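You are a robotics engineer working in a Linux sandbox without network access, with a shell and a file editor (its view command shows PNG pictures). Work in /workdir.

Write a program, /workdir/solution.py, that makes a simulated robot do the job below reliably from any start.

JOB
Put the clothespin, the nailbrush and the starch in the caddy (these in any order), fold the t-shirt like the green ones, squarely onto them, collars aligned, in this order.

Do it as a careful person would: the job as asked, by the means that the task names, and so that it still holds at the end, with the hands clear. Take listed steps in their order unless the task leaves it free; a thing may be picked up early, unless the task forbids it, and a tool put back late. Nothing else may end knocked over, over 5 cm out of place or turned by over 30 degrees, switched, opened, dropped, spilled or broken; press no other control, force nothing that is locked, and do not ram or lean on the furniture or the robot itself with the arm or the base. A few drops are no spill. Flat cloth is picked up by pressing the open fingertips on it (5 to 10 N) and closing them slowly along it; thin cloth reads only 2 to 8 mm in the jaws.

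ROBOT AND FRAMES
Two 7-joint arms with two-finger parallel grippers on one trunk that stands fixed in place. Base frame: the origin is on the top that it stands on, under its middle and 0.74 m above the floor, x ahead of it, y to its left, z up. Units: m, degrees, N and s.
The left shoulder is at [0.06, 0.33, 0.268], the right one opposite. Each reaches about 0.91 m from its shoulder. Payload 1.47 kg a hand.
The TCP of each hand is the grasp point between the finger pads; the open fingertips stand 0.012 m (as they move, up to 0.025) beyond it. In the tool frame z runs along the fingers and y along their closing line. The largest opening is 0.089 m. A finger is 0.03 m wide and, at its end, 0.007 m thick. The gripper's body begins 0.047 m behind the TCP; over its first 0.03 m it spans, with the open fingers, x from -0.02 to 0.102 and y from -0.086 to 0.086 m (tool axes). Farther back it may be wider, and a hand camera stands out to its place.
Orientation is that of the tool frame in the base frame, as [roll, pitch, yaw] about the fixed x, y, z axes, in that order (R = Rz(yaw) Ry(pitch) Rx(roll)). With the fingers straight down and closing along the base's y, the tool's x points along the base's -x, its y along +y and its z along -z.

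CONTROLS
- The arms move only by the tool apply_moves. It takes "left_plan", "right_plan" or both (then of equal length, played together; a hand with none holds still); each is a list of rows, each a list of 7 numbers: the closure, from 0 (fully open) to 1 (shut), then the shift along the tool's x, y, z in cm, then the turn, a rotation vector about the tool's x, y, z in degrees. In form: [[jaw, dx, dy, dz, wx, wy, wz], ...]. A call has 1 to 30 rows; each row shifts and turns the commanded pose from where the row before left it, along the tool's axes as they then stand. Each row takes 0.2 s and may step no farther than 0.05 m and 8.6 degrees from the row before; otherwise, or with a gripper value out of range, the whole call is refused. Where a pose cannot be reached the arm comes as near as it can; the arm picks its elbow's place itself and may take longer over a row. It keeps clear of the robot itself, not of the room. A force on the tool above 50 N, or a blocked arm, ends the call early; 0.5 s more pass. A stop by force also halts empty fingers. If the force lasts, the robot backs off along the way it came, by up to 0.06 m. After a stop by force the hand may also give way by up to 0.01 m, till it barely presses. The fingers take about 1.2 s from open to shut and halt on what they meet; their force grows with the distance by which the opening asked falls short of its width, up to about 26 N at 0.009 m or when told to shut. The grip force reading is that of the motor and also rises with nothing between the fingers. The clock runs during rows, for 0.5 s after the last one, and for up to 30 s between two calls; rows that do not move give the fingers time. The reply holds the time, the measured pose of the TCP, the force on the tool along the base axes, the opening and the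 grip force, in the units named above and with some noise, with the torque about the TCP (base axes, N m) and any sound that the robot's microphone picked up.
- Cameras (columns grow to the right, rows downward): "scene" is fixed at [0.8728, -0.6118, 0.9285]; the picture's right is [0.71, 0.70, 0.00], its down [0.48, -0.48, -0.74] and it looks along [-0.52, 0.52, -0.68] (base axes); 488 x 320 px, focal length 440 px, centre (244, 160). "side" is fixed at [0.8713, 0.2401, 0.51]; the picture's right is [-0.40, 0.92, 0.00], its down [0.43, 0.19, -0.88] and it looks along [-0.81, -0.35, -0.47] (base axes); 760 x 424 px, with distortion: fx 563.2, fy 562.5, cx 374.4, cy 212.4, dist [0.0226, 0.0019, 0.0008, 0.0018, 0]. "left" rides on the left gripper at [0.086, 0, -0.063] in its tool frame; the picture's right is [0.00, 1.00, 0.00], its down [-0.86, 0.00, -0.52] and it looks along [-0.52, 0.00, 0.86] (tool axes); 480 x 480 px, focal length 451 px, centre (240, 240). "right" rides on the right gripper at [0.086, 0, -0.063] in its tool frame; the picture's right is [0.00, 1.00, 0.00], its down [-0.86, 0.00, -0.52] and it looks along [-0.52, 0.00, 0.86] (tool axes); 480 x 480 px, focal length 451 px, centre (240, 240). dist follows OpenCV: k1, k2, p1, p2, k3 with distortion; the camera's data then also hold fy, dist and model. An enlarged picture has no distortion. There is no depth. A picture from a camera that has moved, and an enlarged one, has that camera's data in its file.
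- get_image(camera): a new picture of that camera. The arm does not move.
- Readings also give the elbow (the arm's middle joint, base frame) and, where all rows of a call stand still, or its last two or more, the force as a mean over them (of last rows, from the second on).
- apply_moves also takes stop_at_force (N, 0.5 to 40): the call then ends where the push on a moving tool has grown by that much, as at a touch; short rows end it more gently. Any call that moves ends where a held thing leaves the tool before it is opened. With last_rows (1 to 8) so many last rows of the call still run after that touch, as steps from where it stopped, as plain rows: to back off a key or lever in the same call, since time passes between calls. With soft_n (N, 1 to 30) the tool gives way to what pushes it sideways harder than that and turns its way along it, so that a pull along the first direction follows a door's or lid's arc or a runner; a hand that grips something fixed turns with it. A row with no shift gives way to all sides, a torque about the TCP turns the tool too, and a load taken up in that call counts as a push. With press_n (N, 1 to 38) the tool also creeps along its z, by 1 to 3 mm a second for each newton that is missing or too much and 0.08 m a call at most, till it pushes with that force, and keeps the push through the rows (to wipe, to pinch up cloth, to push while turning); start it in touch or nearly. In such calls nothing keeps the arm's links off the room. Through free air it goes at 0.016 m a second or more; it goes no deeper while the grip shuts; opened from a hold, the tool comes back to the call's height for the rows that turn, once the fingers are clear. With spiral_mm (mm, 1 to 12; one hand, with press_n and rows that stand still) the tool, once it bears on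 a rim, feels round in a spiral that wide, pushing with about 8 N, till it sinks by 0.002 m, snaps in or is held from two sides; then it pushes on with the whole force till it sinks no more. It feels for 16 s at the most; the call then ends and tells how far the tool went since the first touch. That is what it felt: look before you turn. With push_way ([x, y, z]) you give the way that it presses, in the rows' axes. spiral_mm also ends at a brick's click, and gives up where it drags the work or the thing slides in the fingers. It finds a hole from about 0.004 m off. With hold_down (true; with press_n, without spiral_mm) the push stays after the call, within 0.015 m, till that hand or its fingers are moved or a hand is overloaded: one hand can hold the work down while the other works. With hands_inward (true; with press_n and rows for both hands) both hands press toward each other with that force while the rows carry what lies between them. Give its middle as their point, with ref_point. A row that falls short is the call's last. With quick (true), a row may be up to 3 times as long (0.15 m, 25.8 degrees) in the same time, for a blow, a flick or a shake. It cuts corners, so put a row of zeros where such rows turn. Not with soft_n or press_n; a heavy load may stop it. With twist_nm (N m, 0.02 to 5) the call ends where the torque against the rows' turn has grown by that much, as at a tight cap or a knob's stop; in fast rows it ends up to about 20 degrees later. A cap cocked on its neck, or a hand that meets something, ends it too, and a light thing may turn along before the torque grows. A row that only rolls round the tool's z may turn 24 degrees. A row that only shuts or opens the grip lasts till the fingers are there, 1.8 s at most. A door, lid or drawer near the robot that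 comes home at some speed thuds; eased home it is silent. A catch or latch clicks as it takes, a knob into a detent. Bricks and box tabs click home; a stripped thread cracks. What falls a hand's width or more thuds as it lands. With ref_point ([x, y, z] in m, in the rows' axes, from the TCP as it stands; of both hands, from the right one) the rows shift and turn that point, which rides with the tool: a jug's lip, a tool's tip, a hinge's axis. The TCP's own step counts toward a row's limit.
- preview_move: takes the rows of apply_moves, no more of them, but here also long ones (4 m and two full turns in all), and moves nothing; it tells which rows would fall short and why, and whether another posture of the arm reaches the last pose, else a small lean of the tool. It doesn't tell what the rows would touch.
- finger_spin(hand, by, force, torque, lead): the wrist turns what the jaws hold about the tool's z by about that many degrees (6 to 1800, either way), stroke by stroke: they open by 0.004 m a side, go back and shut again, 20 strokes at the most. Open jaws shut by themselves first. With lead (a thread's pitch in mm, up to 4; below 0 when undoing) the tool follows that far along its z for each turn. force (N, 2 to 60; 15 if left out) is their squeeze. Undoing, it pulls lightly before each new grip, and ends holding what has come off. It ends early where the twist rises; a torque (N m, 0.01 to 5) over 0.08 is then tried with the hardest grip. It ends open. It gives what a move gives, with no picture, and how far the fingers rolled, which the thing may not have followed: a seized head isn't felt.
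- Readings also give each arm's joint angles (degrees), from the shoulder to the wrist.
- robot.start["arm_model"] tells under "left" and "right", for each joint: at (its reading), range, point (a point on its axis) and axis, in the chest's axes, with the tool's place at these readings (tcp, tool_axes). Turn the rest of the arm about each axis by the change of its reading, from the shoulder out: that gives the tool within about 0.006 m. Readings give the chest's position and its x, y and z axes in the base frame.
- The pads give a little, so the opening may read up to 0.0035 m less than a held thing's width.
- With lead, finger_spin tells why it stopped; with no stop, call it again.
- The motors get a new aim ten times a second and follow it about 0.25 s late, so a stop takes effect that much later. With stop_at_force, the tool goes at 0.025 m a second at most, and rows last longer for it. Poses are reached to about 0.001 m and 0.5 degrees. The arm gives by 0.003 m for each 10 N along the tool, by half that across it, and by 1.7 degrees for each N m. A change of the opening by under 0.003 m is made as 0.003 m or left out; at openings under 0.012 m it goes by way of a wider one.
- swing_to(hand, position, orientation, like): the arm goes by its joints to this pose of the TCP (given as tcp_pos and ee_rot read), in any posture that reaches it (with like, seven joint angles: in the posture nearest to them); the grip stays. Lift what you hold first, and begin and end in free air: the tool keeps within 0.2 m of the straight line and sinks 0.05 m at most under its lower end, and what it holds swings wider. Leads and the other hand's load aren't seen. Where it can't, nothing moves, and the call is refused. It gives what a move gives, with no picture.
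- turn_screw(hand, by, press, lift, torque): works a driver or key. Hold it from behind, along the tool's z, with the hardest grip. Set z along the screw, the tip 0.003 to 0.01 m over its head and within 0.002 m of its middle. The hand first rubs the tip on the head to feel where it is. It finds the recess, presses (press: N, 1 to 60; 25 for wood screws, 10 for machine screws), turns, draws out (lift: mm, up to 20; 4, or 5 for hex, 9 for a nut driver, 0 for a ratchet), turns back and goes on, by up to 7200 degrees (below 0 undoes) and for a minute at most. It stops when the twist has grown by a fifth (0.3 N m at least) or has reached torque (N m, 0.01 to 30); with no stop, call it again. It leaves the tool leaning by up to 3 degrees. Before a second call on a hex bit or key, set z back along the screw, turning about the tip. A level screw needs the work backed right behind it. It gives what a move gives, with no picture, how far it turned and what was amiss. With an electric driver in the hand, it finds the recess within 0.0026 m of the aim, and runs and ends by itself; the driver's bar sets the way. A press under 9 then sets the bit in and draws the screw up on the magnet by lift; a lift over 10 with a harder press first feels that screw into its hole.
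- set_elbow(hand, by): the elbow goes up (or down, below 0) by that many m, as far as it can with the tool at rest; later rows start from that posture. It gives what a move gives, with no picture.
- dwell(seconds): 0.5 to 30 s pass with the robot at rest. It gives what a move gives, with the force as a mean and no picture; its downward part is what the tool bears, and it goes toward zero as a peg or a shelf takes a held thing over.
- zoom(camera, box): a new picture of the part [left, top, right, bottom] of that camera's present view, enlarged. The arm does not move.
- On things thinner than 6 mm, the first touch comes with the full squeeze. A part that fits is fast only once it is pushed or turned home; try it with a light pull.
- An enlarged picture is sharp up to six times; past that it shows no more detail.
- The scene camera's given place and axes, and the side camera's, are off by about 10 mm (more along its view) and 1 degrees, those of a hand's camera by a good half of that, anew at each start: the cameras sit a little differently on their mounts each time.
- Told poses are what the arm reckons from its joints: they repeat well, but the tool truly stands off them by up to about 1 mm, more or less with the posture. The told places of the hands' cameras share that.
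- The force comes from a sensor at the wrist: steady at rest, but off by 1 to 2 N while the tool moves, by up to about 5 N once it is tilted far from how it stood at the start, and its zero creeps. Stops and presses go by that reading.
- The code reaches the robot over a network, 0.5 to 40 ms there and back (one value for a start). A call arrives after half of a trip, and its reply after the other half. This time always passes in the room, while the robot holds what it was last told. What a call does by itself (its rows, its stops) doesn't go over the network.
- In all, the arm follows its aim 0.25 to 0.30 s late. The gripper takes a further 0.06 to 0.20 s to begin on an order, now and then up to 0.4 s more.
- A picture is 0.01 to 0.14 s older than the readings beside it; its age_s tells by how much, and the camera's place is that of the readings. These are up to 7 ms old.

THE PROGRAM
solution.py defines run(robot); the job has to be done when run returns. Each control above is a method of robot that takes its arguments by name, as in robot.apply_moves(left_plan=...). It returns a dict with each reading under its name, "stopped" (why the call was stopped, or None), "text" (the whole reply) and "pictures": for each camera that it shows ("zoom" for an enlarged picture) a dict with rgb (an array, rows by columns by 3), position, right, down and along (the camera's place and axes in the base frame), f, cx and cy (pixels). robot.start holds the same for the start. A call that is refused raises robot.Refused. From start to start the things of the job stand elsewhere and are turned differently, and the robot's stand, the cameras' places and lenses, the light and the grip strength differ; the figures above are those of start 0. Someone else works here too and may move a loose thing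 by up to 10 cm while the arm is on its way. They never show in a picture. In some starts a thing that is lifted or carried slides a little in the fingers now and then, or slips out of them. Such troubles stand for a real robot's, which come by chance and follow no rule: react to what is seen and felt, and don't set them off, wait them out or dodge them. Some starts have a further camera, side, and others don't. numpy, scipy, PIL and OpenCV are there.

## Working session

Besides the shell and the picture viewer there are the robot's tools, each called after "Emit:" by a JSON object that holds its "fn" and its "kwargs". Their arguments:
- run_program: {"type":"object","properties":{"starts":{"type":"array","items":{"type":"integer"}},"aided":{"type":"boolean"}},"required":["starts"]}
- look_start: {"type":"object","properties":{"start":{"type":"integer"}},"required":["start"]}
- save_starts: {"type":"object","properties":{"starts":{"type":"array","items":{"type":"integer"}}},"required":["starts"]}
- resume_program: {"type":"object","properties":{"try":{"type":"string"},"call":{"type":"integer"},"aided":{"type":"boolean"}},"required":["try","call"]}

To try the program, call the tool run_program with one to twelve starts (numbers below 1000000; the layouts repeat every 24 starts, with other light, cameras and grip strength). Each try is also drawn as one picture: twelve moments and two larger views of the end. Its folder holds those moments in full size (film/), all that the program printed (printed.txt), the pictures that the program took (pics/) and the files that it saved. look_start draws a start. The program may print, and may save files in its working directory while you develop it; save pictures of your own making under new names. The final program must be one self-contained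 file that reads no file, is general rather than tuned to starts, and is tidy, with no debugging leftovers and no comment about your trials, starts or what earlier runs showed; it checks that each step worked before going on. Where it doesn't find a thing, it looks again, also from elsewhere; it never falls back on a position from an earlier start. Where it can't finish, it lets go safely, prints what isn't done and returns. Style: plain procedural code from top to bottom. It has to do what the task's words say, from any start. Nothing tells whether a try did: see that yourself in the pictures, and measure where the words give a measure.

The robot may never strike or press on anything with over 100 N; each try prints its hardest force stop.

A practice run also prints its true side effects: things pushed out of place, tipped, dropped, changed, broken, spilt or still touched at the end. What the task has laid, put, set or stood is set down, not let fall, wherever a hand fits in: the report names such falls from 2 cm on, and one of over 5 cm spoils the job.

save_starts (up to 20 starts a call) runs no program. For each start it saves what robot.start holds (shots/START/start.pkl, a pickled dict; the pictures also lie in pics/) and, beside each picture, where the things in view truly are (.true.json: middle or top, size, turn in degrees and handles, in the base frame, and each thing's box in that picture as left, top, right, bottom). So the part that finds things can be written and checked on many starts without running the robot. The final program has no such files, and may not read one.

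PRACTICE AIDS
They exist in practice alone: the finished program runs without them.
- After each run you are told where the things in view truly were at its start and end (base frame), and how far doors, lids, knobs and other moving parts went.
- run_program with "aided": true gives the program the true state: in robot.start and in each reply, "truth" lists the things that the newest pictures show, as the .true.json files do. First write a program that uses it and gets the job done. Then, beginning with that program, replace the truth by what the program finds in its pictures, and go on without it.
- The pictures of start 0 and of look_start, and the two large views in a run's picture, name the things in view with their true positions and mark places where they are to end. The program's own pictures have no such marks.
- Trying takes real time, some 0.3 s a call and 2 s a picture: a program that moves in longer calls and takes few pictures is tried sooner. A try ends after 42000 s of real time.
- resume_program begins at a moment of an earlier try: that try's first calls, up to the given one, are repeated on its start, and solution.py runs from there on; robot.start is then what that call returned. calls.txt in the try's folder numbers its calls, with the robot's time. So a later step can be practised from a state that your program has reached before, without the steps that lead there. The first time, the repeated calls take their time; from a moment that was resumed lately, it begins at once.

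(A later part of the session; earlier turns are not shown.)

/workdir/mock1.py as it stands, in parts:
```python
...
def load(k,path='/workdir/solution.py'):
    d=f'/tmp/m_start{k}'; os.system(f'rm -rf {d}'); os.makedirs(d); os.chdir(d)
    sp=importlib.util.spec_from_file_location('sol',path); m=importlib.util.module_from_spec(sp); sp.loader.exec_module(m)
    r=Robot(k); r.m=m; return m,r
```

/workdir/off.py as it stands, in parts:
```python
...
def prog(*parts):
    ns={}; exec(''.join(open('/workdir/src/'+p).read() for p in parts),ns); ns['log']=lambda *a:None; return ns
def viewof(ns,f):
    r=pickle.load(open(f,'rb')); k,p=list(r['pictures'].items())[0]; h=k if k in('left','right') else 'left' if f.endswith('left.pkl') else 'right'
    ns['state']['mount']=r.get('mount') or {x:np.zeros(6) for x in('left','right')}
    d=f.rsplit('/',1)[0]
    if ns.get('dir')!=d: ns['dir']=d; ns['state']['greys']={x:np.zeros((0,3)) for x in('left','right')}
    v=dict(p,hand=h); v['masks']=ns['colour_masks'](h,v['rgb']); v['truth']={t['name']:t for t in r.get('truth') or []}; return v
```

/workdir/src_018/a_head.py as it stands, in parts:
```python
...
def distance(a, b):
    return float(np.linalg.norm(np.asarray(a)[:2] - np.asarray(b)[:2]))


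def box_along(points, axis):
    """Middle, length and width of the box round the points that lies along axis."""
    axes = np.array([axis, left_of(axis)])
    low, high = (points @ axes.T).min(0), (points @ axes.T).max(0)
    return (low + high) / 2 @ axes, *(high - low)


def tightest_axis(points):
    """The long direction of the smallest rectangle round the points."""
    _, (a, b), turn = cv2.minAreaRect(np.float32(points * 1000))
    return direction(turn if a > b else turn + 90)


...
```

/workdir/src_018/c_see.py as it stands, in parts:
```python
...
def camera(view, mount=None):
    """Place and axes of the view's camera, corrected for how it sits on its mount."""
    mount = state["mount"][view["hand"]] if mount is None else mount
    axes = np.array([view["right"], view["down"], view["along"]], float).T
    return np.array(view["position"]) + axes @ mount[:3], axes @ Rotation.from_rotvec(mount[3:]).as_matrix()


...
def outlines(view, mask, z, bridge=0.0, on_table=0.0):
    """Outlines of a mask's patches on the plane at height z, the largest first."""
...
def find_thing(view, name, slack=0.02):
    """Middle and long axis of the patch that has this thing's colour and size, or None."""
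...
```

View /workdir/view/a.png

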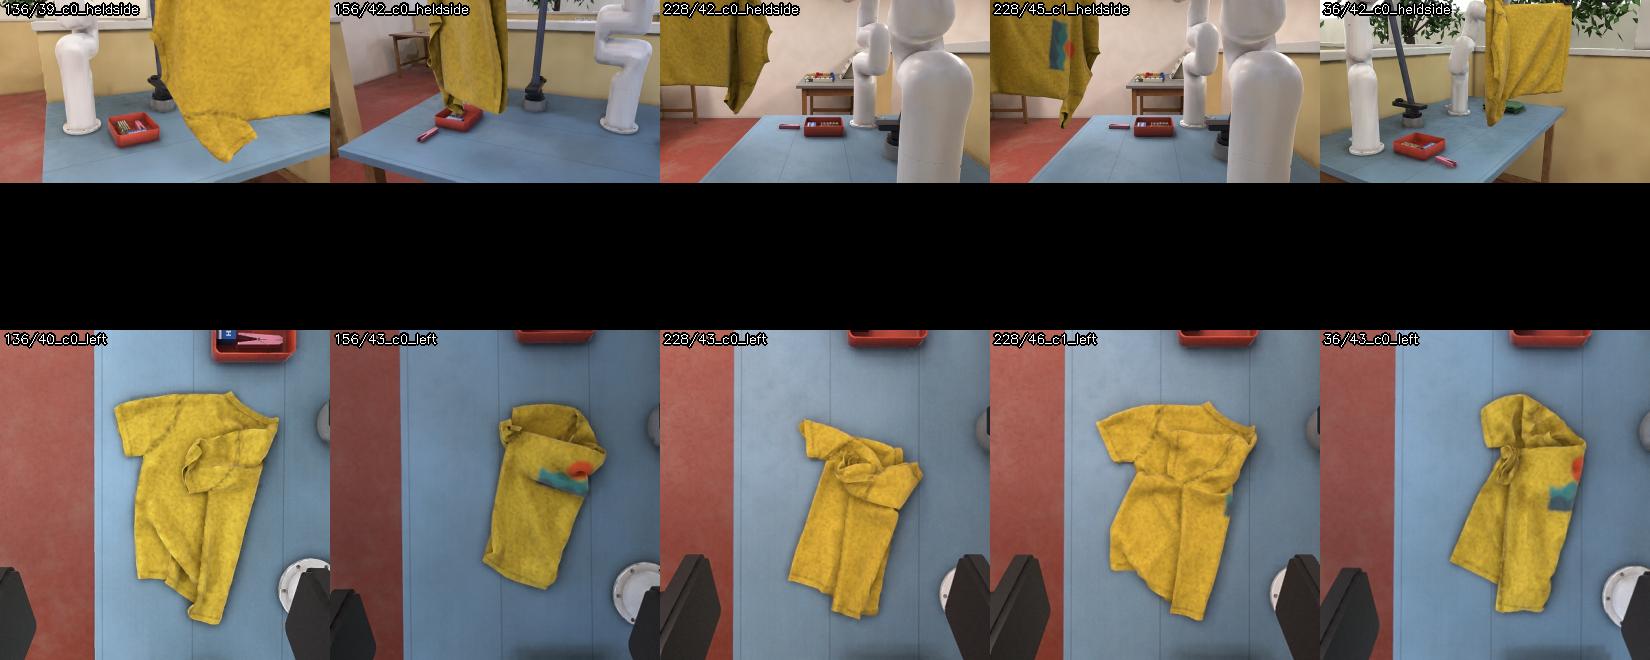

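```bash
cd /workdir
grep -H "^fault\|^result" runs/01[68]_*/log.txt | awk '!s[$0]++' | cut -c6-200 | awk -F'[/:]' '{if($3~/^fault/ || !(k[$1]++)) print}'; cat tres.py
```

```text
016_start696/log.txt:result [[0.006, -0.002], [0.002, 0.006]] fill 0.833 sun [0.081 0.   ] out [0.009, 0.006]
016_start696/log.txt:fault None
016_start697/log.txt:result [[-0.003, 0.009], [0.006, -0.005]] fill 0.873 sun [0.089 0.002] out [0.003, 0.012]
016_start697/log.txt:fault None
016_start699/log.txt:result [[0.001, -0.0], [0.02, -0.004]] fill 0.863 sun [ 0.096 -0.004] out [0.006, 0.005]
016_start699/log.txt:fault None
016_start704/log.txt:result [[0.007, 0.016], [0.015, 0.003]] fill 0.86 sun [0.086 0.   ] out [0.007, 0.007]
016_start704/log.txt:fault None
016_start707/log.txt:result [[-0.001, -0.007], [0.006, 0.003]] fill 0.925 sun [0.1  0.01] out [0.004, 0.002]
016_start707/log.txt:fault None
016_start708/log.txt:result [[0.0, 0.001], [0.013, 0.001]] fill 0.906 sun [0.096 0.004] out [0.005, 0.004]
016_start708/log.txt:fault None
016_start709/log.txt:result [[-0.001, 0.002], [0.012, -0.005]] fill 0.865 sun [0.09  0.002] out [0.004, 0.008]
016_start709/log.txt:fault None
016_start711/log.txt:result [[0.003, 0.003], [0.015, 0.014]] fill 0.844 sun [0.087 0.011] out [0.011, 0.005]
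016_start711/log.txt:fault None
016_start712/log.txt:result [[-0.003, 0.013], [0.001, -0.001]] fill 0.845 sun [ 0.087 -0.   ] out [0.007, 0.013]
016_start712/log.txt:fault None
016_start714/log.txt:result [[-0.003, 0.016], [0.016, -0.006]] fill 0.863 sun [ 0.095 -0.002] out [0.003, 0.011]
016_start714/log.txt:fault None
016_start716/log.txt:result [[-0.001, 0.01], [0.005, -0.0]] fill 0.876 sun [0.09  0.001] out [0.003, 0.009]
016_start716/log.txt:fault None
018_start722/log.txt:result [[-0.003, 0.004], [0.006, -0.006]] fill 0.876 sun [ 0.094 -0.002] out [0.006, 0.009]
018_start722/log.txt:fault None
018_start724/log.txt:result [[-0.0, -0.001], [0.009, 0.001]] fill 0.871 sun [ 0.091 -0.002] out [0.007, 0.006]
018_start724/log.txt:fault None
018_start725/log.txt:result [[0.001, 0.0], [0.004, 0.002]] fill 0.881 sun [ 0.083 -0.006] out [0.007, 0.004]
018_start725/log.txt:fault None
018_start726/log.txt:result [[-0.0, 0.009], [-0.002, 0.006]] fill 0.859 sun [0.09  0.006] out [0.007, 0.012]
018_start726/log.txt:fault None
018_start728/log.txt:result [[-0.005, 0.007], [0.006, 0.001]] fill 0.882 sun [0.09  0.004] out [0.004, 0.007]
018_start728/log.txt:fault None
018_start730/log.txt:result [[0.006, 0.006], [0.009, -0.007]] fill 0.857 sun [0.091 0.006] out [0.006, 0.012]
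018_start730/log.txt:fault None
018_start737/log.txt:result [[0.001, 0.004], [0.009, -0.003]] fill 0.896 sun [0.093 0.005] out [0.001, 0.006]
018_start737/log.txt:fault None
018_start740/log.txt:result [[0.002, -0.001], [0.013, -0.008]] fill 0.889 sun [ 0.09  -0.008] out [0.002, 0.004]
018_start740/log.txt:fault None
018_start741/log.txt:result [[0.002, 0.014], [0.015, -0.005]] fill 0.861 sun [0.091 0.   ] out [0.003, 0.011]
018_start741/log.txt:fault None
018_start742/log.txt:result [[0.002, 0.008], [0.005, 0.007]] fill 0.858 sun [0.085 0.006] out [0.007, 0.006]
018_start742/log.txt:fault None
018_start743/log.txt:result [[-0.005, 0.0], [0.015, -0.008]] fill 0.883 sun [ 0.093 -0.009] out [0.002, 0.005]
018_start743/log.txt:fault None
#!/usr/bin/env python3
# tres.py run 'glob' : the shirt on the pile in the true pile frame (collar down), with true box
import sys
from off import *
from mont import mont
ns=prog('a_head.py','b_move.py','c_see.py','e_shapes.py'); globals().update(ns)
ims=[];N=[]; S=1100
for f in [f for p in sys.argv[2:] for f in sorted(glob.glob('runs/'+p+'.pkl'))]:
    d=f.rsplit('/',1)[0]
    for g in sorted(glob.glob(d+'/0[1-4]_*left.pkl')): viewof(ns,g)
    v=viewof(ns,f); G=None
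    for g in sorted(glob.glob(d+'/*.pkl')):
        if g>f and G and not g.endswith(('resscene.pkl','resside.pkl')): break
        t=[t for t in pickle.load(open(g,'rb')).get('truth') or [] if 'green' in t['name']]
        if t: G=max(t,key=lambda t:t['centre'][2])
    fr=np.array([*G['centre'][:2],G['yaw']+90]); t=v['truth']['yellow t-shirt']
    X,Y=np.arange(-.15,.15,1/S),np.arange(-.14,.14,1/S)
    P=placed(fr,np.dstack(np.meshgrid(X,Y,indexing='ij')).reshape(-1,2)); c,ax=camera(v); r=(np.c_[P,np.full(len(P),.058)]-c)@ax; px=np.float32(r[:,:2]/r[:,2:]*v['f']+239.5).reshape(len(X),len(Y),2)
    im=cv2.remap(v['rgb'],px,None,cv2.INTER_CUBIC)[...,::-1].copy(); q=lambda p:(int((p[1]+.14)*S),int((p[0]+.15)*S))
    cv2.rectangle(im,q((-.1145,-.0945)),q((.1145,.0945)),(255,255,255),1); cv2.line(im,q((.05,0)),q((.14,0)),(255,255,255),1)
    C=in_frame(fr,np.array(t['corners'])[:,:2]); O=in_frame(fr,np.array(t['own_corners'])[:,:2]); K=in_frame(fr,np.array([t['neck'][:2]]))[0]
    for p in C: cv2.circle(im,q(p),3,(255,0,0),-1)
    for p in O: cv2.circle(im,q(p),3,(255,0,255),-1)
    cv2.circle(im,q(K),3,(0,0,0),-1)
    o=in_frame(fr,shirt_outline(v,.058))
    print(f.split('start')[1][:-9].ljust(14),'seen',(np.r_[o.min(0),o.max(0)]*1000).round().astype(int),'corners',(C*1000).round().astype(int).tolist(),'neck',(K*1000).round(),'top',t['top_z'],'mid',(in_frame(fr,np.array([t['centre'][:2]]))[0]*1000).round())
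    ims.append(im); N.append(f.split('start')[1][:-9])
mont(ims,'view/a.png',int(sys.argv[1]),None,N)
```

```bash
cd /workdir; ./tres.py 6 '018_*/*_back_left' | cut -c1-230; grep -h "^lay\|^bundle" runs/018_*/log.txt; python3 - <<'E'
import pickle,glob
f=sorted(glob.glob('runs/018_start722/*back_left.pkl'))[0]; r=pickle.load(open(f,'rb'))
for t in r['truth']: print(t)
E
```

```text
722/50_back    seen [-113  -99  120   88] corners [[97, 83], [-107, 73], [-109, -79], [105, -101]] neck [113. -16.] top 0.08 mid [-8. -3.]
724/47_back    seen [-116  -93  122   96] corners [[100, 90], [-110, 67], [-114, -82], [103, -92]] neck [117.  -8.] top 0.076 mid [-10.  -1.]
725/46_back    seen [-118  -93  115   98] corners [[104, -94], [96, 85], [-103, 82], [-107, -77]] neck [108. -15.] top 0.078 mid [-14.  -1.]
726/48_back    seen [-116 -101  111  102] corners [[94, 100], [-102, 86], [-107, -79], [110, -87]] neck [99.  0.] top 0.082 mid [-12.   2.]
728/45_back    seen [-111 -101  120   95] corners [[103, -98], [100, 84], [-102, 83], [-103, -80]] neck [113.  -4.] top 0.082 mid [-9. -0.]
730/46_back    seen [-122  -98  122   88] corners [[101, -100], [109, 76], [-114, 77], [-114, -82]] neck [116.  -2.] top 0.078 mid [-14.  -1.]
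737/49_back    seen [-116  -99  123   90] corners [[109, 77], [-109, 88], [-111, -84], [103, -93]] neck [114. -11.] top 0.082 mid [-12.  -3.]
740/56_back    seen [-117  -94  125   85] corners [[104, 76], [-97, 85], [-108, -86], [127, -67]] neck [126. -13.] top 0.08 mid [-9. -4.]
741/43_back    seen [-116 -105  127   92] corners [[102, -107], [103, 90], [-105, 86], [-113, -84]] neck [117.  -9.] top 0.074 mid [-8. -1.]
742/47_back    seen [-120 -102  117  101] corners [[100, -93], [89, 99], [-109, 86], [-110, -80]] neck [107.   0.] top 0.078 mid [-14.   0.]
743/60_back    seen [-110  -96  129   84] corners [[115, -88], [114, 69], [-97, 80], [-102, -80]] neck [120. -17.] top 0.085 mid [-3. -5.]
bundle 0.219 0.173 0.936
lay [0.29  0.022 3.012] 0.218 [  0.462   0.296 -15.833]
bundle 0.221 0.172 0.934
lay [0.3   0.019 3.501] 0.221 [ 0.472  0.276 -7.169]
bundle 0.206 0.176 0.952
lay [0.312 0.022 5.736] 0.208 [0.473 0.311 9.576]
bundle 0.22 0.184 0.918
lay [0.291 0.02  1.481] 0.219 [ 0.468  0.285 -0.665]
bundle 0.213 0.184 0.944
lay [0.297 0.026 1.119] 0.213 [ 0.464  0.345 16.688]
bundle 0.226 0.172 0.94
lay [ 0.297  0.029 -2.263] 0.224 [ 0.48   0.338 16.266]
bundle 0.222 0.181 0.944
lay [0.296 0.052 4.275] 0.221 [  0.465   0.335 -15.791]
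bundle 0.226 0.178 0.925
lay [0.349 0.007 4.987] 0.225 [  0.463   0.274 -21.73 ]
bundle 0.223 0.184 0.929
lay [0.333 0.    1.762] 0.221 [ 0.465  0.314 16.711]
bundle 0.224 0.182 0.94
lay [0.291 0.006 2.854] 0.224 [ 0.458  0.337 19.156]
bundle 0.214 0.17 0.945
lay [2.850e-01 7.000e-03 8.139e+00] 0.216 [0.469 0.289 5.186]
{'name': 'clothespin', 'centre': [0.203, -0.285, 0.012], 'size': [0.085, 0.022, 0.016], 'yaw': -2.0, 'tilt': 0, 'foot_top_z': [0.004, 0.02]}
{'name': 'line caddy', 'top': [0.225, -0.315, 0.004], 'size': [0.129, 0.144], 'yaw': 90.0}
{'name': 'nailbrush', 'centre': [0.198, -0.339, 0.016], 'size': [0.078, 0.03, 0.024], 'yaw': -1.0, 'tilt': 0, 'foot_top_z': [0.004, 0.028]}
{'name': 'starch', 'centre': [0.272, -0.315, 0.017], 'size': [0.066, 0.036, 0.026], 'yaw': 90.0, 'tilt': 0, 'foot_top_z': [0.004, 0.03]}
{'name': 'yellow t-shirt', 'centre': [0.211, 0.602, 0.056], 'corners': [[0.09, 0.542, 0.045], [0.291, 0.506, 0.067], [0.327, 0.653, 0.054], [0.123, 0.723, 0.048]], 'top_z': 0.08, 'own_corners': [[0.141, 0.607, 0.045], [0.151, 0.645, 0.05], [0.136, 0.58, 0.062], [0.173, 0.65, 0.058]], 'lies_open': 0.28, 'neck': [0.096, 0.642, 0.042]}
{'name': 'caddy', 'centre': [0.225, -0.315, 0.021], 'size': [0.135, 0.15, 0.042], 'yaw': 90.0, 'tilt': 0, 'foot_top_z': [0.0, 0.042]}
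{'name': 'folded green t-shirt', 'centre': [0.203, 0.601, 0.031], 'size': [0.189, 0.229, 0.021], 'yaw': 77.0, 'tilt': 0, 'foot_top_z': [0.021, 0.042]}
{'name': 'folded green t-shirt', 'centre': [0.199, 0.607, 0.01], 'size': [0.189, 0.229, 0.021], 'yaw': 74.0, 'tilt': 0, 'foot_top_z': [-0.002, 0.022]}
```

View /workdir/view/a.png

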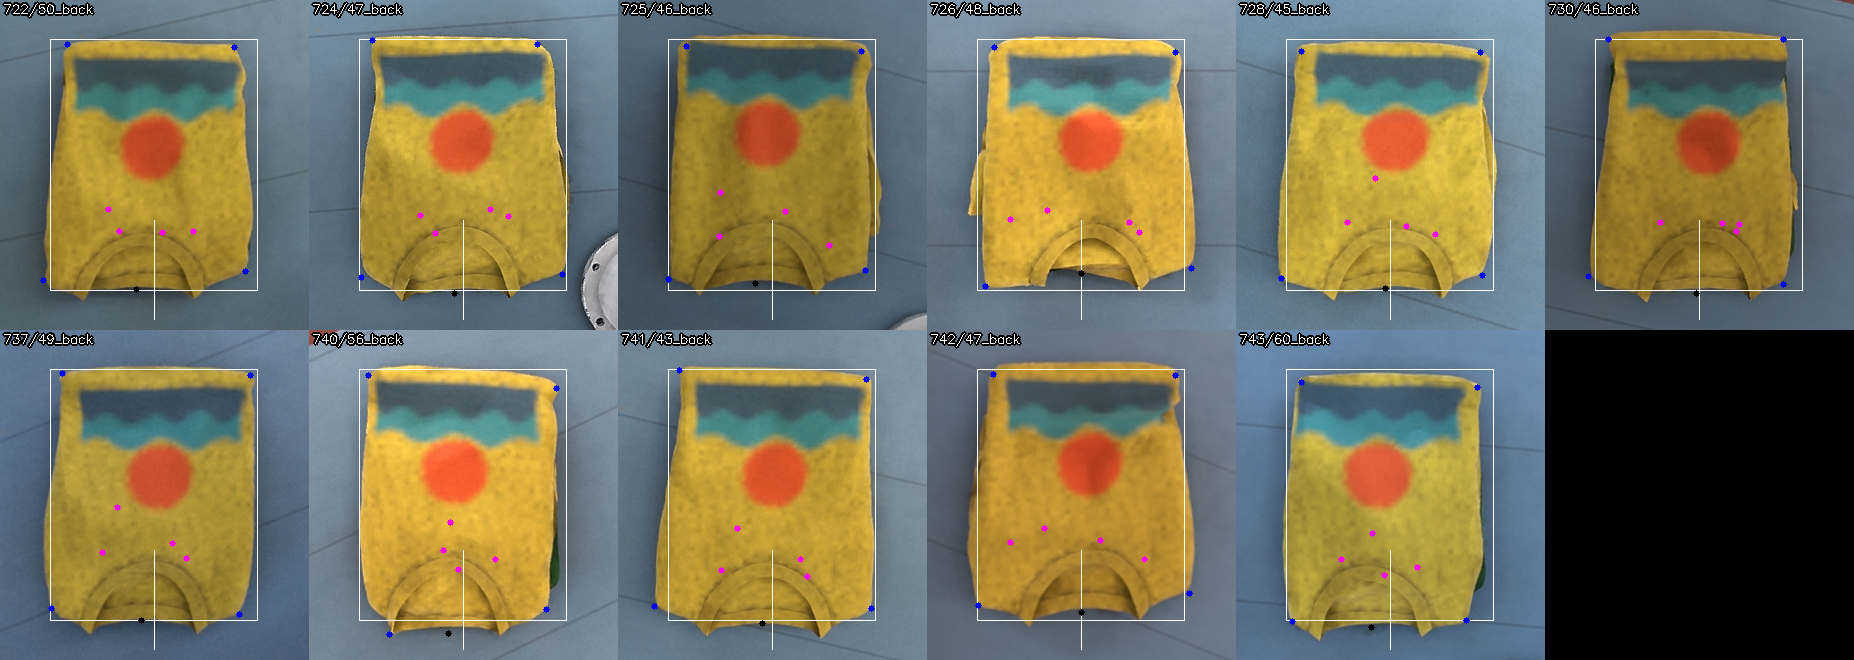

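```bash
cd /workdir; for d in runs/018_*; do grep -B30 "^lay " $d/log.txt | grep "^pile now" | tail -1 | cut -c1-150; grep -A200 "^lay " $d/log.txt | grep "^pile now" | tail -1 | cut -c1-150; done; for d in runs/018_start743; do ls $d | grep pkl | cut -d_ -f2 | uniq -c | tr '\n' ' '; grep "^pick\|^inside\|NOTDONE" $d/log.txt | cut -c1-170; done; cat sub.py
```

```text
pile now [0.374 0.318] 166.0 aim [0.386 0.316] [([0.373, 0.318, 0.031], 76.0), ([0.371, 0.326, 0.01], 72.0)]
pile now [0.199 0.606] 165.2 aim [0.206 0.616] [([0.203, 0.601, 0.031], 77.0), ([0.199, 0.607, 0.01], 74.0)]
pile now [0.38  0.285] 174.6 aim [0.385 0.285] [([0.377, 0.283, 0.031], 84.0), ([0.374, 0.296, 0.01], 81.0)]
pile now [0.198 0.501] 175.1 aim [0.201 0.519] [([0.201, 0.503, 0.031], 86.0), ([0.196, 0.512, 0.01], 82.0)]
pile now [0.389 0.294] 191.4 aim [0.382 0.296] [([0.386, 0.295, 0.031], 101.0), ([0.38, 0.288, 0.01], 100.0)]
pile now [0.223 0.541] 196.0 aim [0.218 0.547] [([0.221, 0.544, 0.031], 106.0), ([0.214, 0.54, 0.01], 105.0)]
pile now [0.376 0.284] 181.1 aim [0.384 0.289] [([0.374, 0.286, 0.031], 90.0), ([0.369, 0.29, 0.01], 90.0)]
pile now [0.248 0.608] 179.5 aim [0.244 0.618] [([0.246, 0.609, 0.031], 90.0), ([0.24, 0.614, 0.01], 90.0)]
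pile now [0.38  0.317] 198.5 aim [0.384 0.321] [([0.378, 0.318, 0.031], 108.0), ([0.377, 0.319, 0.01], 106.0)]
pile now [0.281 0.608] 194.9 aim [0.284 0.617] [([0.286, 0.608, 0.031], 107.0), ([0.284, 0.61, 0.01], 105.0)]
pile now [0.391 0.309] 198.1 aim [0.385 0.308] [([0.388, 0.308, 0.031], 108.0), ([0.387, 0.309, 0.01], 105.0)]
pile now [0.339 0.552] 188.9 aim [0.337 0.558] [([0.341, 0.551, 0.031], 103.0), ([0.339, 0.549, 0.01], 101.0)]
pile now [0.375 0.357] 166.0 aim [0.374 0.361] [([0.374, 0.358, 0.031], 76.0), ([0.373, 0.366, 0.01], 72.0)]
pile now [0.23  0.532] 157.6 aim [0.231 0.533] [([0.232, 0.526, 0.031], 68.0), ([0.23, 0.527, 0.01], 65.0)]
pile now [0.375 0.306] 160.1 aim [0.374 0.309] [([0.372, 0.307, 0.031], 69.0), ([0.374, 0.305, 0.01], 68.0)]
pile now [0.377 0.589] 153.4 aim [0.386 0.589] [([0.38, 0.585, 0.031], 64.0), ([0.382, 0.581, 0.01], 63.0)]
pile now [0.378 0.285] 198.5 aim [0.375 0.288] [([0.377, 0.287, 0.031], 108.0), ([0.377, 0.289, 0.01], 106.0)]
pile now [0.339 0.427] 190.2 aim [0.339 0.43 ] [([0.347, 0.424, 0.031], 103.0), ([0.346, 0.423, 0.01], 102.0)]
pile now [0.371 0.304] 201.0 aim [0.383 0.308] [([0.367, 0.303, 0.031], 111.0), ([0.366, 0.306, 0.01], 108.0)]
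pile now [0.267 0.514] 205.0 aim [0.266 0.52 ] [([0.265, 0.51, 0.031], 112.0), ([0.264, 0.515, 0.01], 110.0)]
pile now [0.38  0.278] 187.0 aim [0.383 0.28 ] [([0.38, 0.279, 0.031], 97.0), ([0.373, 0.281, 0.01], 93.0)]
pile now [0.273 0.489] 186.2 aim [0.281 0.496] [([0.283, 0.483, 0.031], 95.0), ([0.276, 0.485, 0.01], 92.0)]
     11 survey      28 items       1 room       1 o0       1 ends0       1 o1       1 o2       1 side1       1 side2       3 cross       3 dock       5 lay       2 home       3 back inside {'nailbrush': 0.0, 'clothespin': 0.0, 'starch': 0.0}
pick nailbrush [ 0.3453 -0.1028] 86.1 {'name': 'nailbrush', 'centre': [0.348, -0.101, 0.012], 'size': [0.078, 0.03, 0.024], 'yaw': 86.0, 'tilt': 0, 'foot_top_z': [0.0, 0.
inside {'nailbrush': 0.9, 'clothespin': 0.0, 'starch': 0.0}
pick clothespin [ 0.4602 -0.246 ] 84.5 {'name': 'clothespin', 'centre': [0.462, -0.244, 0.008], 'size': [0.085, 0.022, 0.016], 'yaw': 84.0, 'tilt': 0, 'foot_top_z': [0.0,
inside {'nailbrush': 0.91, 'clothespin': 0.77, 'starch': 0.0}
inside {'nailbrush': 0.9, 'clothespin': 0.77, 'starch': 0.0}
inside {'nailbrush': 0.9, 'clothespin': 0.79, 'starch': 0.0}
inside {'nailbrush': 0.92, 'clothespin': 0.74, 'starch': 0.0}
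pick starch [ 0.3972 -0.3419] 70.0 {'name': 'starch', 'centre': [0.4, -0.344, 0.013], 'size': [0.066, 0.036, 0.026], 'yaw': -110.0, 'tilt': 0, 'foot_top_z': [0.0, 0.026]}
inside {'nailbrush': 0.89, 'clothespin': 0.8, 'starch': 0.95}
inside {'nailbrush': 0.9, 'clothespin': 0.72, 'starch': 0.95}
inside {'nailbrush': 0.9, 'clothespin': 0.74, 'starch': 0.96}
def sub(f,a,b,n=1):
    f='/workdir/'+f; s=open(f).read(); assert a in s,(f,a); open(f,'w').write(s.replace(a,b) if n==0 else s.replace(a,b,n))
def between(f,a,b,new):
    f='/workdir/'+f; s=open(f).read(); i=s.index(a); j=s.index(b,i+1) if b else len(s); open(f,'w').write(s[:i]+new+s[j:])
```

```bash
cd /workdir; ./show.py a 6 300 '018_start743/2[2-9]_items_right' '018_start743/3[0-7]_items_right'; python3 - <<'E'
from off import *
ns=prog('a_head.py','b_move.py','c_see.py','e_shapes.py'); globals().update(ns)
for f in sorted(glob.glob('runs/018_start743/*right.pkl')):
    v=viewof(ns,f)
    if 22<=int(f.split('/')[-1][:2])<=37:
        t=find_thing(v,'starch',.1); 
        print(f[-20:],np.round(v['position'],2),t and (t['middle'].round(3),round(t['misfit'],3)),[[np.round(box_along(o,tightest_axis(o))[1:],3).tolist() for o in outlines(v,v['masks'][m],.013,.016)[:2]] for m in('starch','starch in the shade')])
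E
```

```text
16
3/22_items_right.pkl [ 0.48 -0.37  0.25] (array([ 0.397, -0.342]), np.float64(0.01)) [[[0.071, 0.047], [0.058, 0.021]], [[0.071, 0.046]]]
3/23_items_right.pkl [ 0.48 -0.37  0.15] (array([ 0.339, -0.257]), np.float64(0.002)) [[[0.073, 0.054], [0.068, 0.035]], [[0.073, 0.053]]]
3/24_items_right.pkl [ 0.42 -0.26  0.15] (array([ 0.331, -0.234]), np.float64(0.032)) [[[0.098, 0.028], [0.041, 0.025]], [[0.039, 0.025]]]
3/25_items_right.pkl [ 0.33 -0.24  0.58] (array([ 0.399, -0.344]), np.float64(0.004)) [[[0.073, 0.043]], [[0.07, 0.039]]]
3/26_items_right.pkl [ 0.37 -0.12  0.58] (array([ 0.399, -0.344]), np.float64(0.01)) [[[0.077, 0.042]], [[0.076, 0.039]]]
3/27_items_right.pkl [ 0.48 -0.37  0.25] (array([ 0.397, -0.342]), np.float64(0.009)) [[[0.071, 0.046], [0.051, 0.017]], [[0.071, 0.045]]]
3/28_items_right.pkl [ 0.48 -0.37  0.15] (array([ 0.334, -0.256]), np.float64(0.01)) [[[0.074, 0.054], [0.064, 0.026]], [[0.073, 0.053]]]
3/29_items_right.pkl [ 0.42 -0.25  0.15] (array([ 0.33 , -0.234]), np.float64(0.043)) [[[0.109, 0.028], [0.035, 0.022]], [[0.029, 0.025]]]
3/30_items_right.pkl [ 0.33 -0.23  0.58] (array([ 0.399, -0.344]), np.float64(0.004)) [[[0.073, 0.042]], [[0.07, 0.039]]]
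3/31_items_right.pkl [ 0.33 -0.19  0.58] (array([ 0.399, -0.344]), np.float64(0.006)) [[[0.075, 0.043]], [[0.072, 0.039]]]
3/32_items_right.pkl [ 0.48 -0.37  0.25] (array([ 0.397, -0.343]), np.float64(0.01)) [[[0.071, 0.047], [0.069, 0.017]], [[0.071, 0.046]]]
3/33_items_right.pkl [ 0.48 -0.37  0.15] (array([ 0.343, -0.261]), np.float64(0.007)) [[[0.074, 0.053], [0.072, 0.043]], [[0.073, 0.053]]]
3/34_items_right.pkl [ 0.43 -0.26  0.15] (array([ 0.333, -0.232]), np.float64(0.04)) [[[0.106, 0.035], [0.048, 0.03]], [[0.046, 0.03]]]
3/35_items_right.pkl [ 0.33 -0.23  0.58] (array([ 0.399, -0.344]), np.float64(0.004)) [[[0.072, 0.042]], [[0.07, 0.039]]]
3/36_items_right.pkl [ 0.43 -0.18  0.58] (array([ 0.398, -0.344]), np.float64(0.008)) [[[0.077, 0.041]], [[0.074, 0.039]]]
3/37_items_right.pkl [ 0.48 -0.37  0.25] (array([ 0.398, -0.342]), np.float64(0.01)) [[[0.071, 0.046], [0.074, 0.028]], [[0.071, 0.046]]]
```

View /workdir/view/a.png

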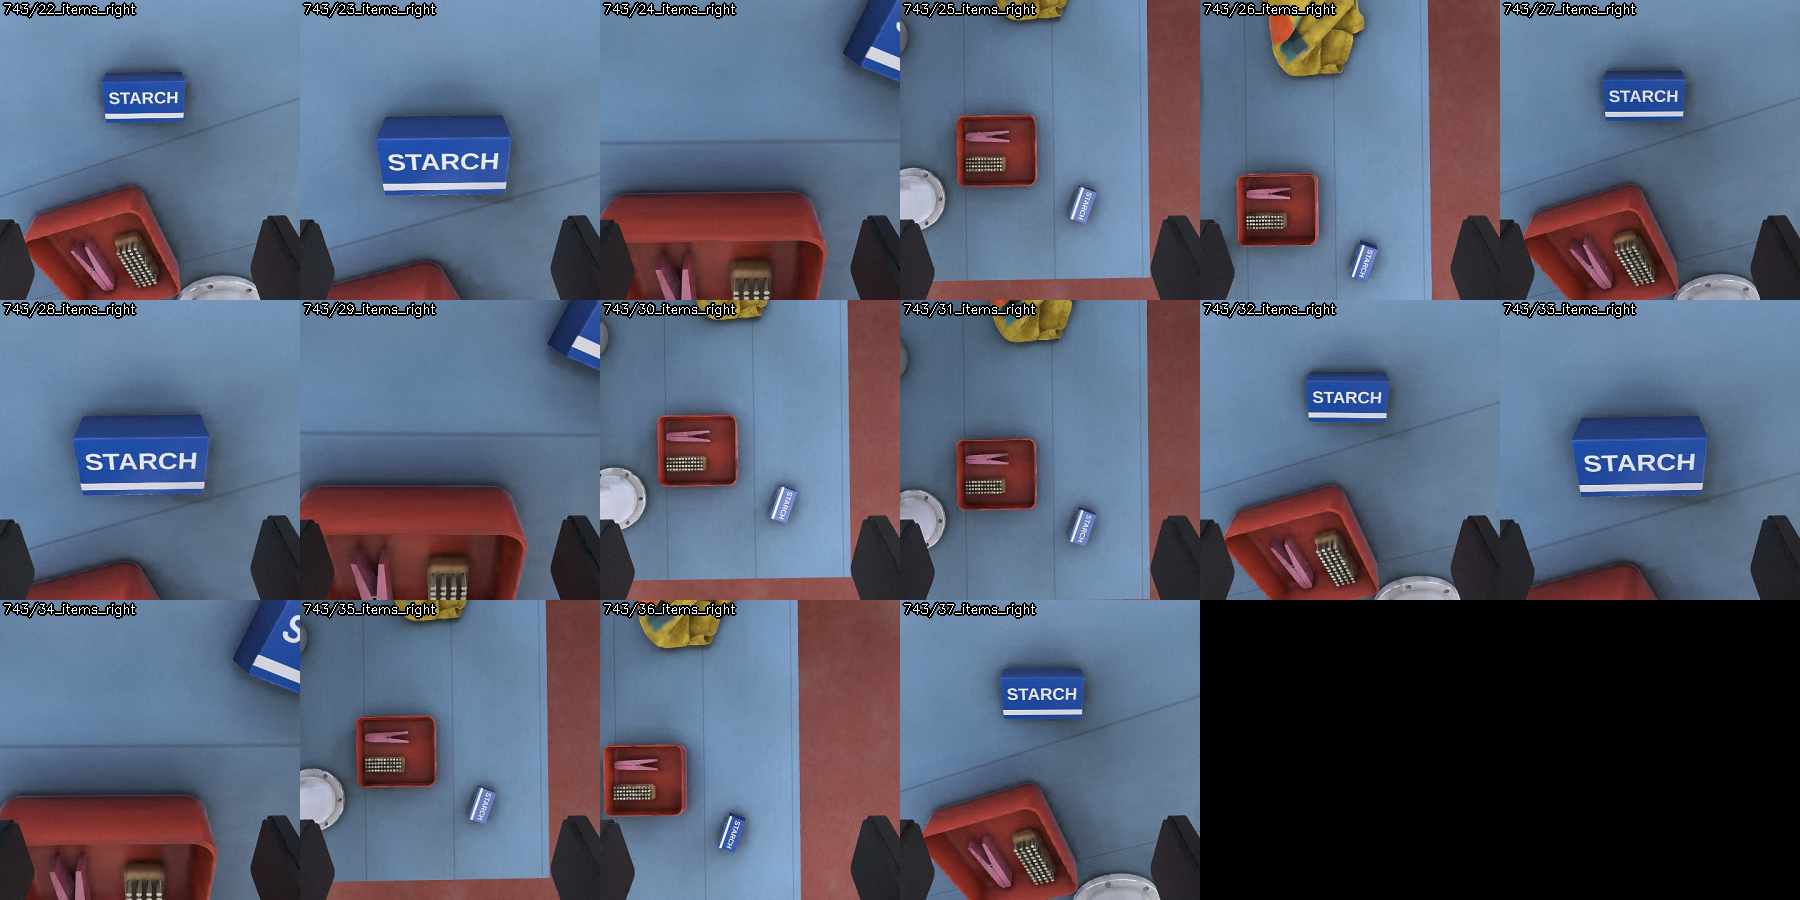

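```bash
cd /workdir; cat > tfalse.py <<'E'
from off import *
import collections
ns=prog('a_head.py','b_move.py','c_see.py','e_shapes.py'); globals().update(ns)
S=collections.Counter()
for d in sorted(glob.glob('runs/01[23468]_*')):
    for f in sorted(glob.glob(d+'/*right.pkl')):
        if not('survey' in f or 'items' in f): continue
        v=viewof(ns,f)
        if 'items' not in f: continue
        high=v['position'][2]>.4
        for n in ('starch','nailbrush','clothespin'):
            t=v['truth'].get(n); g=find_thing(v,n,.016 if high else .028)
            c,ax=camera(v)
            inview=False
            if t:
                r=(np.array(t['centre'])-c)@ax; px=r[:2]/r[2]*451+240; inview=(np.abs(px-240)<(200 if high else 110)).all() and t['foot_top_z'][0]<.002
            if g and (not t or distance(g['middle'],t['centre'])>.015): k='false'
            elif g: k='ok'
            elif inview: k='miss'
            else: continue
            S[n,high,k]+=1
            if k!='ok': print(k,n,f[5:],'high' if high else 'low',inview,g and g['middle'].round(3),t and t['centre'])
print(sorted(S.items()))
E
time python3 tfalse.py | cut -c1-900 | tail -50
```

```text
false starch 012_start101/39_items_right.pkl low False [ 0.395 -0.238] [0.377, -0.246, 0.013]
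false starch 012_start126/14_items_right.pkl low False [ 0.444 -0.121] [0.449, -0.141, 0.013]
false starch 012_start151/24_items_right.pkl low False [ 0.45  -0.051] [0.428, -0.038, 0.013]
false starch 012_start177/19_items_right.pkl low False [ 0.336 -0.43 ] [0.324, -0.458, 0.013]
false clothespin 012_start231/14_items_right.pkl low False [ 0.423 -0.284] [0.442, -0.28, 0.008]
false starch 012_start256/17_items_right.pkl low False [ 0.355 -0.153] [0.351, -0.18, 0.013]
false starch 012_start285/15_items_right.pkl low False [ 0.503 -0.248] [0.497, -0.277, 0.013]
false starch 012_start312/19_items_right.pkl low False [ 0.339 -0.111] [0.319, -0.129, 0.013]
false nailbrush 012_start312/19_items_right.pkl low False [ 0.371 -0.08 ] [0.162, -0.213, 0.016]
false starch 012_start75/15_items_right.pkl low False [ 0.239 -0.413] [0.333, -0.558, 0.013]
false nailbrush 012_start75/18_items_right.pkl low False [ 0.503 -0.159] [0.161, -0.511, 0.016]
false starch 013_start107/14_items_right.pkl low False [ 0.452 -0.048] [0.472, -0.049, 0.013]
false clothespin 013_start185/15_items_right.pkl low False [ 0.464 -0.269] [0.479, -0.255, 0.008]
false starch 013_start235/18_items_right.pkl low False [ 0.397 -0.064] [0.559, -0.137, 0.013]
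false starch 013_start28/18_items_right.pkl low False [ 0.381 -0.048] [0.39, -0.031, 0.013]
false starch 013_start28/19_items_right.pkl low False [ 0.383 -0.049] [0.39, -0.031, 0.013]
false starch 013_start286/15_items_right.pkl low False [ 0.342 -0.21 ] [0.357, -0.236, 0.013]
false clothespin 013_start356/15_items_right.pkl low False [ 0.513 -0.189] [0.528, -0.174, 0.008]
false starch 013_start356/19_items_right.pkl low False [ 0.433 -0.271] [0.421, -0.247, 0.013]
false clothespin 013_start82/14_items_right.pkl low False [ 0.469 -0.066] [0.463, -0.081, 0.008]
false starch 014_start624/19_items_right.pkl low False [ 0.336 -0.126] [0.319, -0.129, 0.013]
false starch 014_start659/15_items_right.pkl low False [ 0.32  -0.144] [0.472, -0.049, 0.013]
false starch 014_start668/19_items_right.pkl low False [ 0.406 -0.229] [0.421, -0.247, 0.013]
false starch 016_start696/19_items_right.pkl low False [ 0.338 -0.114] [0.319, -0.129, 0.013]
false nailbrush 016_start696/19_items_right.pkl low False [ 0.372 -0.088] [0.163, -0.212, 0.016]
false starch 016_start697/19_items_right.pkl low False [ 0.332 -0.293] [0.312, -0.312, 0.013]
false starch 016_start707/14_items_right.pkl low False [ 0.456 -0.05 ] [0.472, -0.049, 0.013]
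false starch 016_start716/19_items_right.pkl low False [ 0.4   -0.215] [0.421, -0.247, 0.013]
false starch 018_start722/15_items_right.pkl low False [ 0.378 -0.135] [0.392, -0.141, 0.013]
false starch 018_start724/18_items_right.pkl low False [ 0.381 -0.048] [0.39, -0.031, 0.013]
false starch 018_start724/19_items_right.pkl low False [ 0.385 -0.05 ] [0.39, -0.031, 0.013]
false nailbrush 018_start725/18_items_right.pkl low False [ 0.403 -0.418] [0.211, -0.162, 0.016]
false starch 018_start729/19_items_right.pkl low False [ 0.334 -0.431] [0.324, -0.458, 0.013]
false clothespin 018_start737/19_items_right.pkl low False [ 0.399 -0.282] [0.479, -0.255, 0.008]
false starch 018_start740/19_items_right.pkl low False [ 0.394 -0.221] [0.421, -0.247, 0.013]
false clothespin 018_start743/15_items_right.pkl low False [ 0.451 -0.222] [0.462, -0.244, 0.008]
false starch 018_start743/23_items_right.pkl low True [ 0.339 -0.257] [0.4, -0.344, 0.013]
false starch 018_start743/28_items_right.pkl low True [ 0.334 -0.256] [0.4, -0.344, 0.013]
false starch 018_start743/33_items_right.pkl low True [ 0.343 -0.261] [0.4, -0.344, 0.013]
[(('clothespin', np.False_, 'false'), 6), (('clothespin', np.False_, 'ok'), 175), (('clothespin', np.True_, 'ok'), 270), (('nailbrush', np.False_, 'false'), 4), (('nailbrush', np.False_, 'ok'), 143), (('nailbrush', np.True_, 'ok'), 145), (('starch', np.False_, 'false'), 29), (('starch', np.False_, 'ok'), 179), (('starch', np.True_, 'ok'), 396)]
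real	0m43.872s
user	0m38.500s
sys	0m2.031s
```

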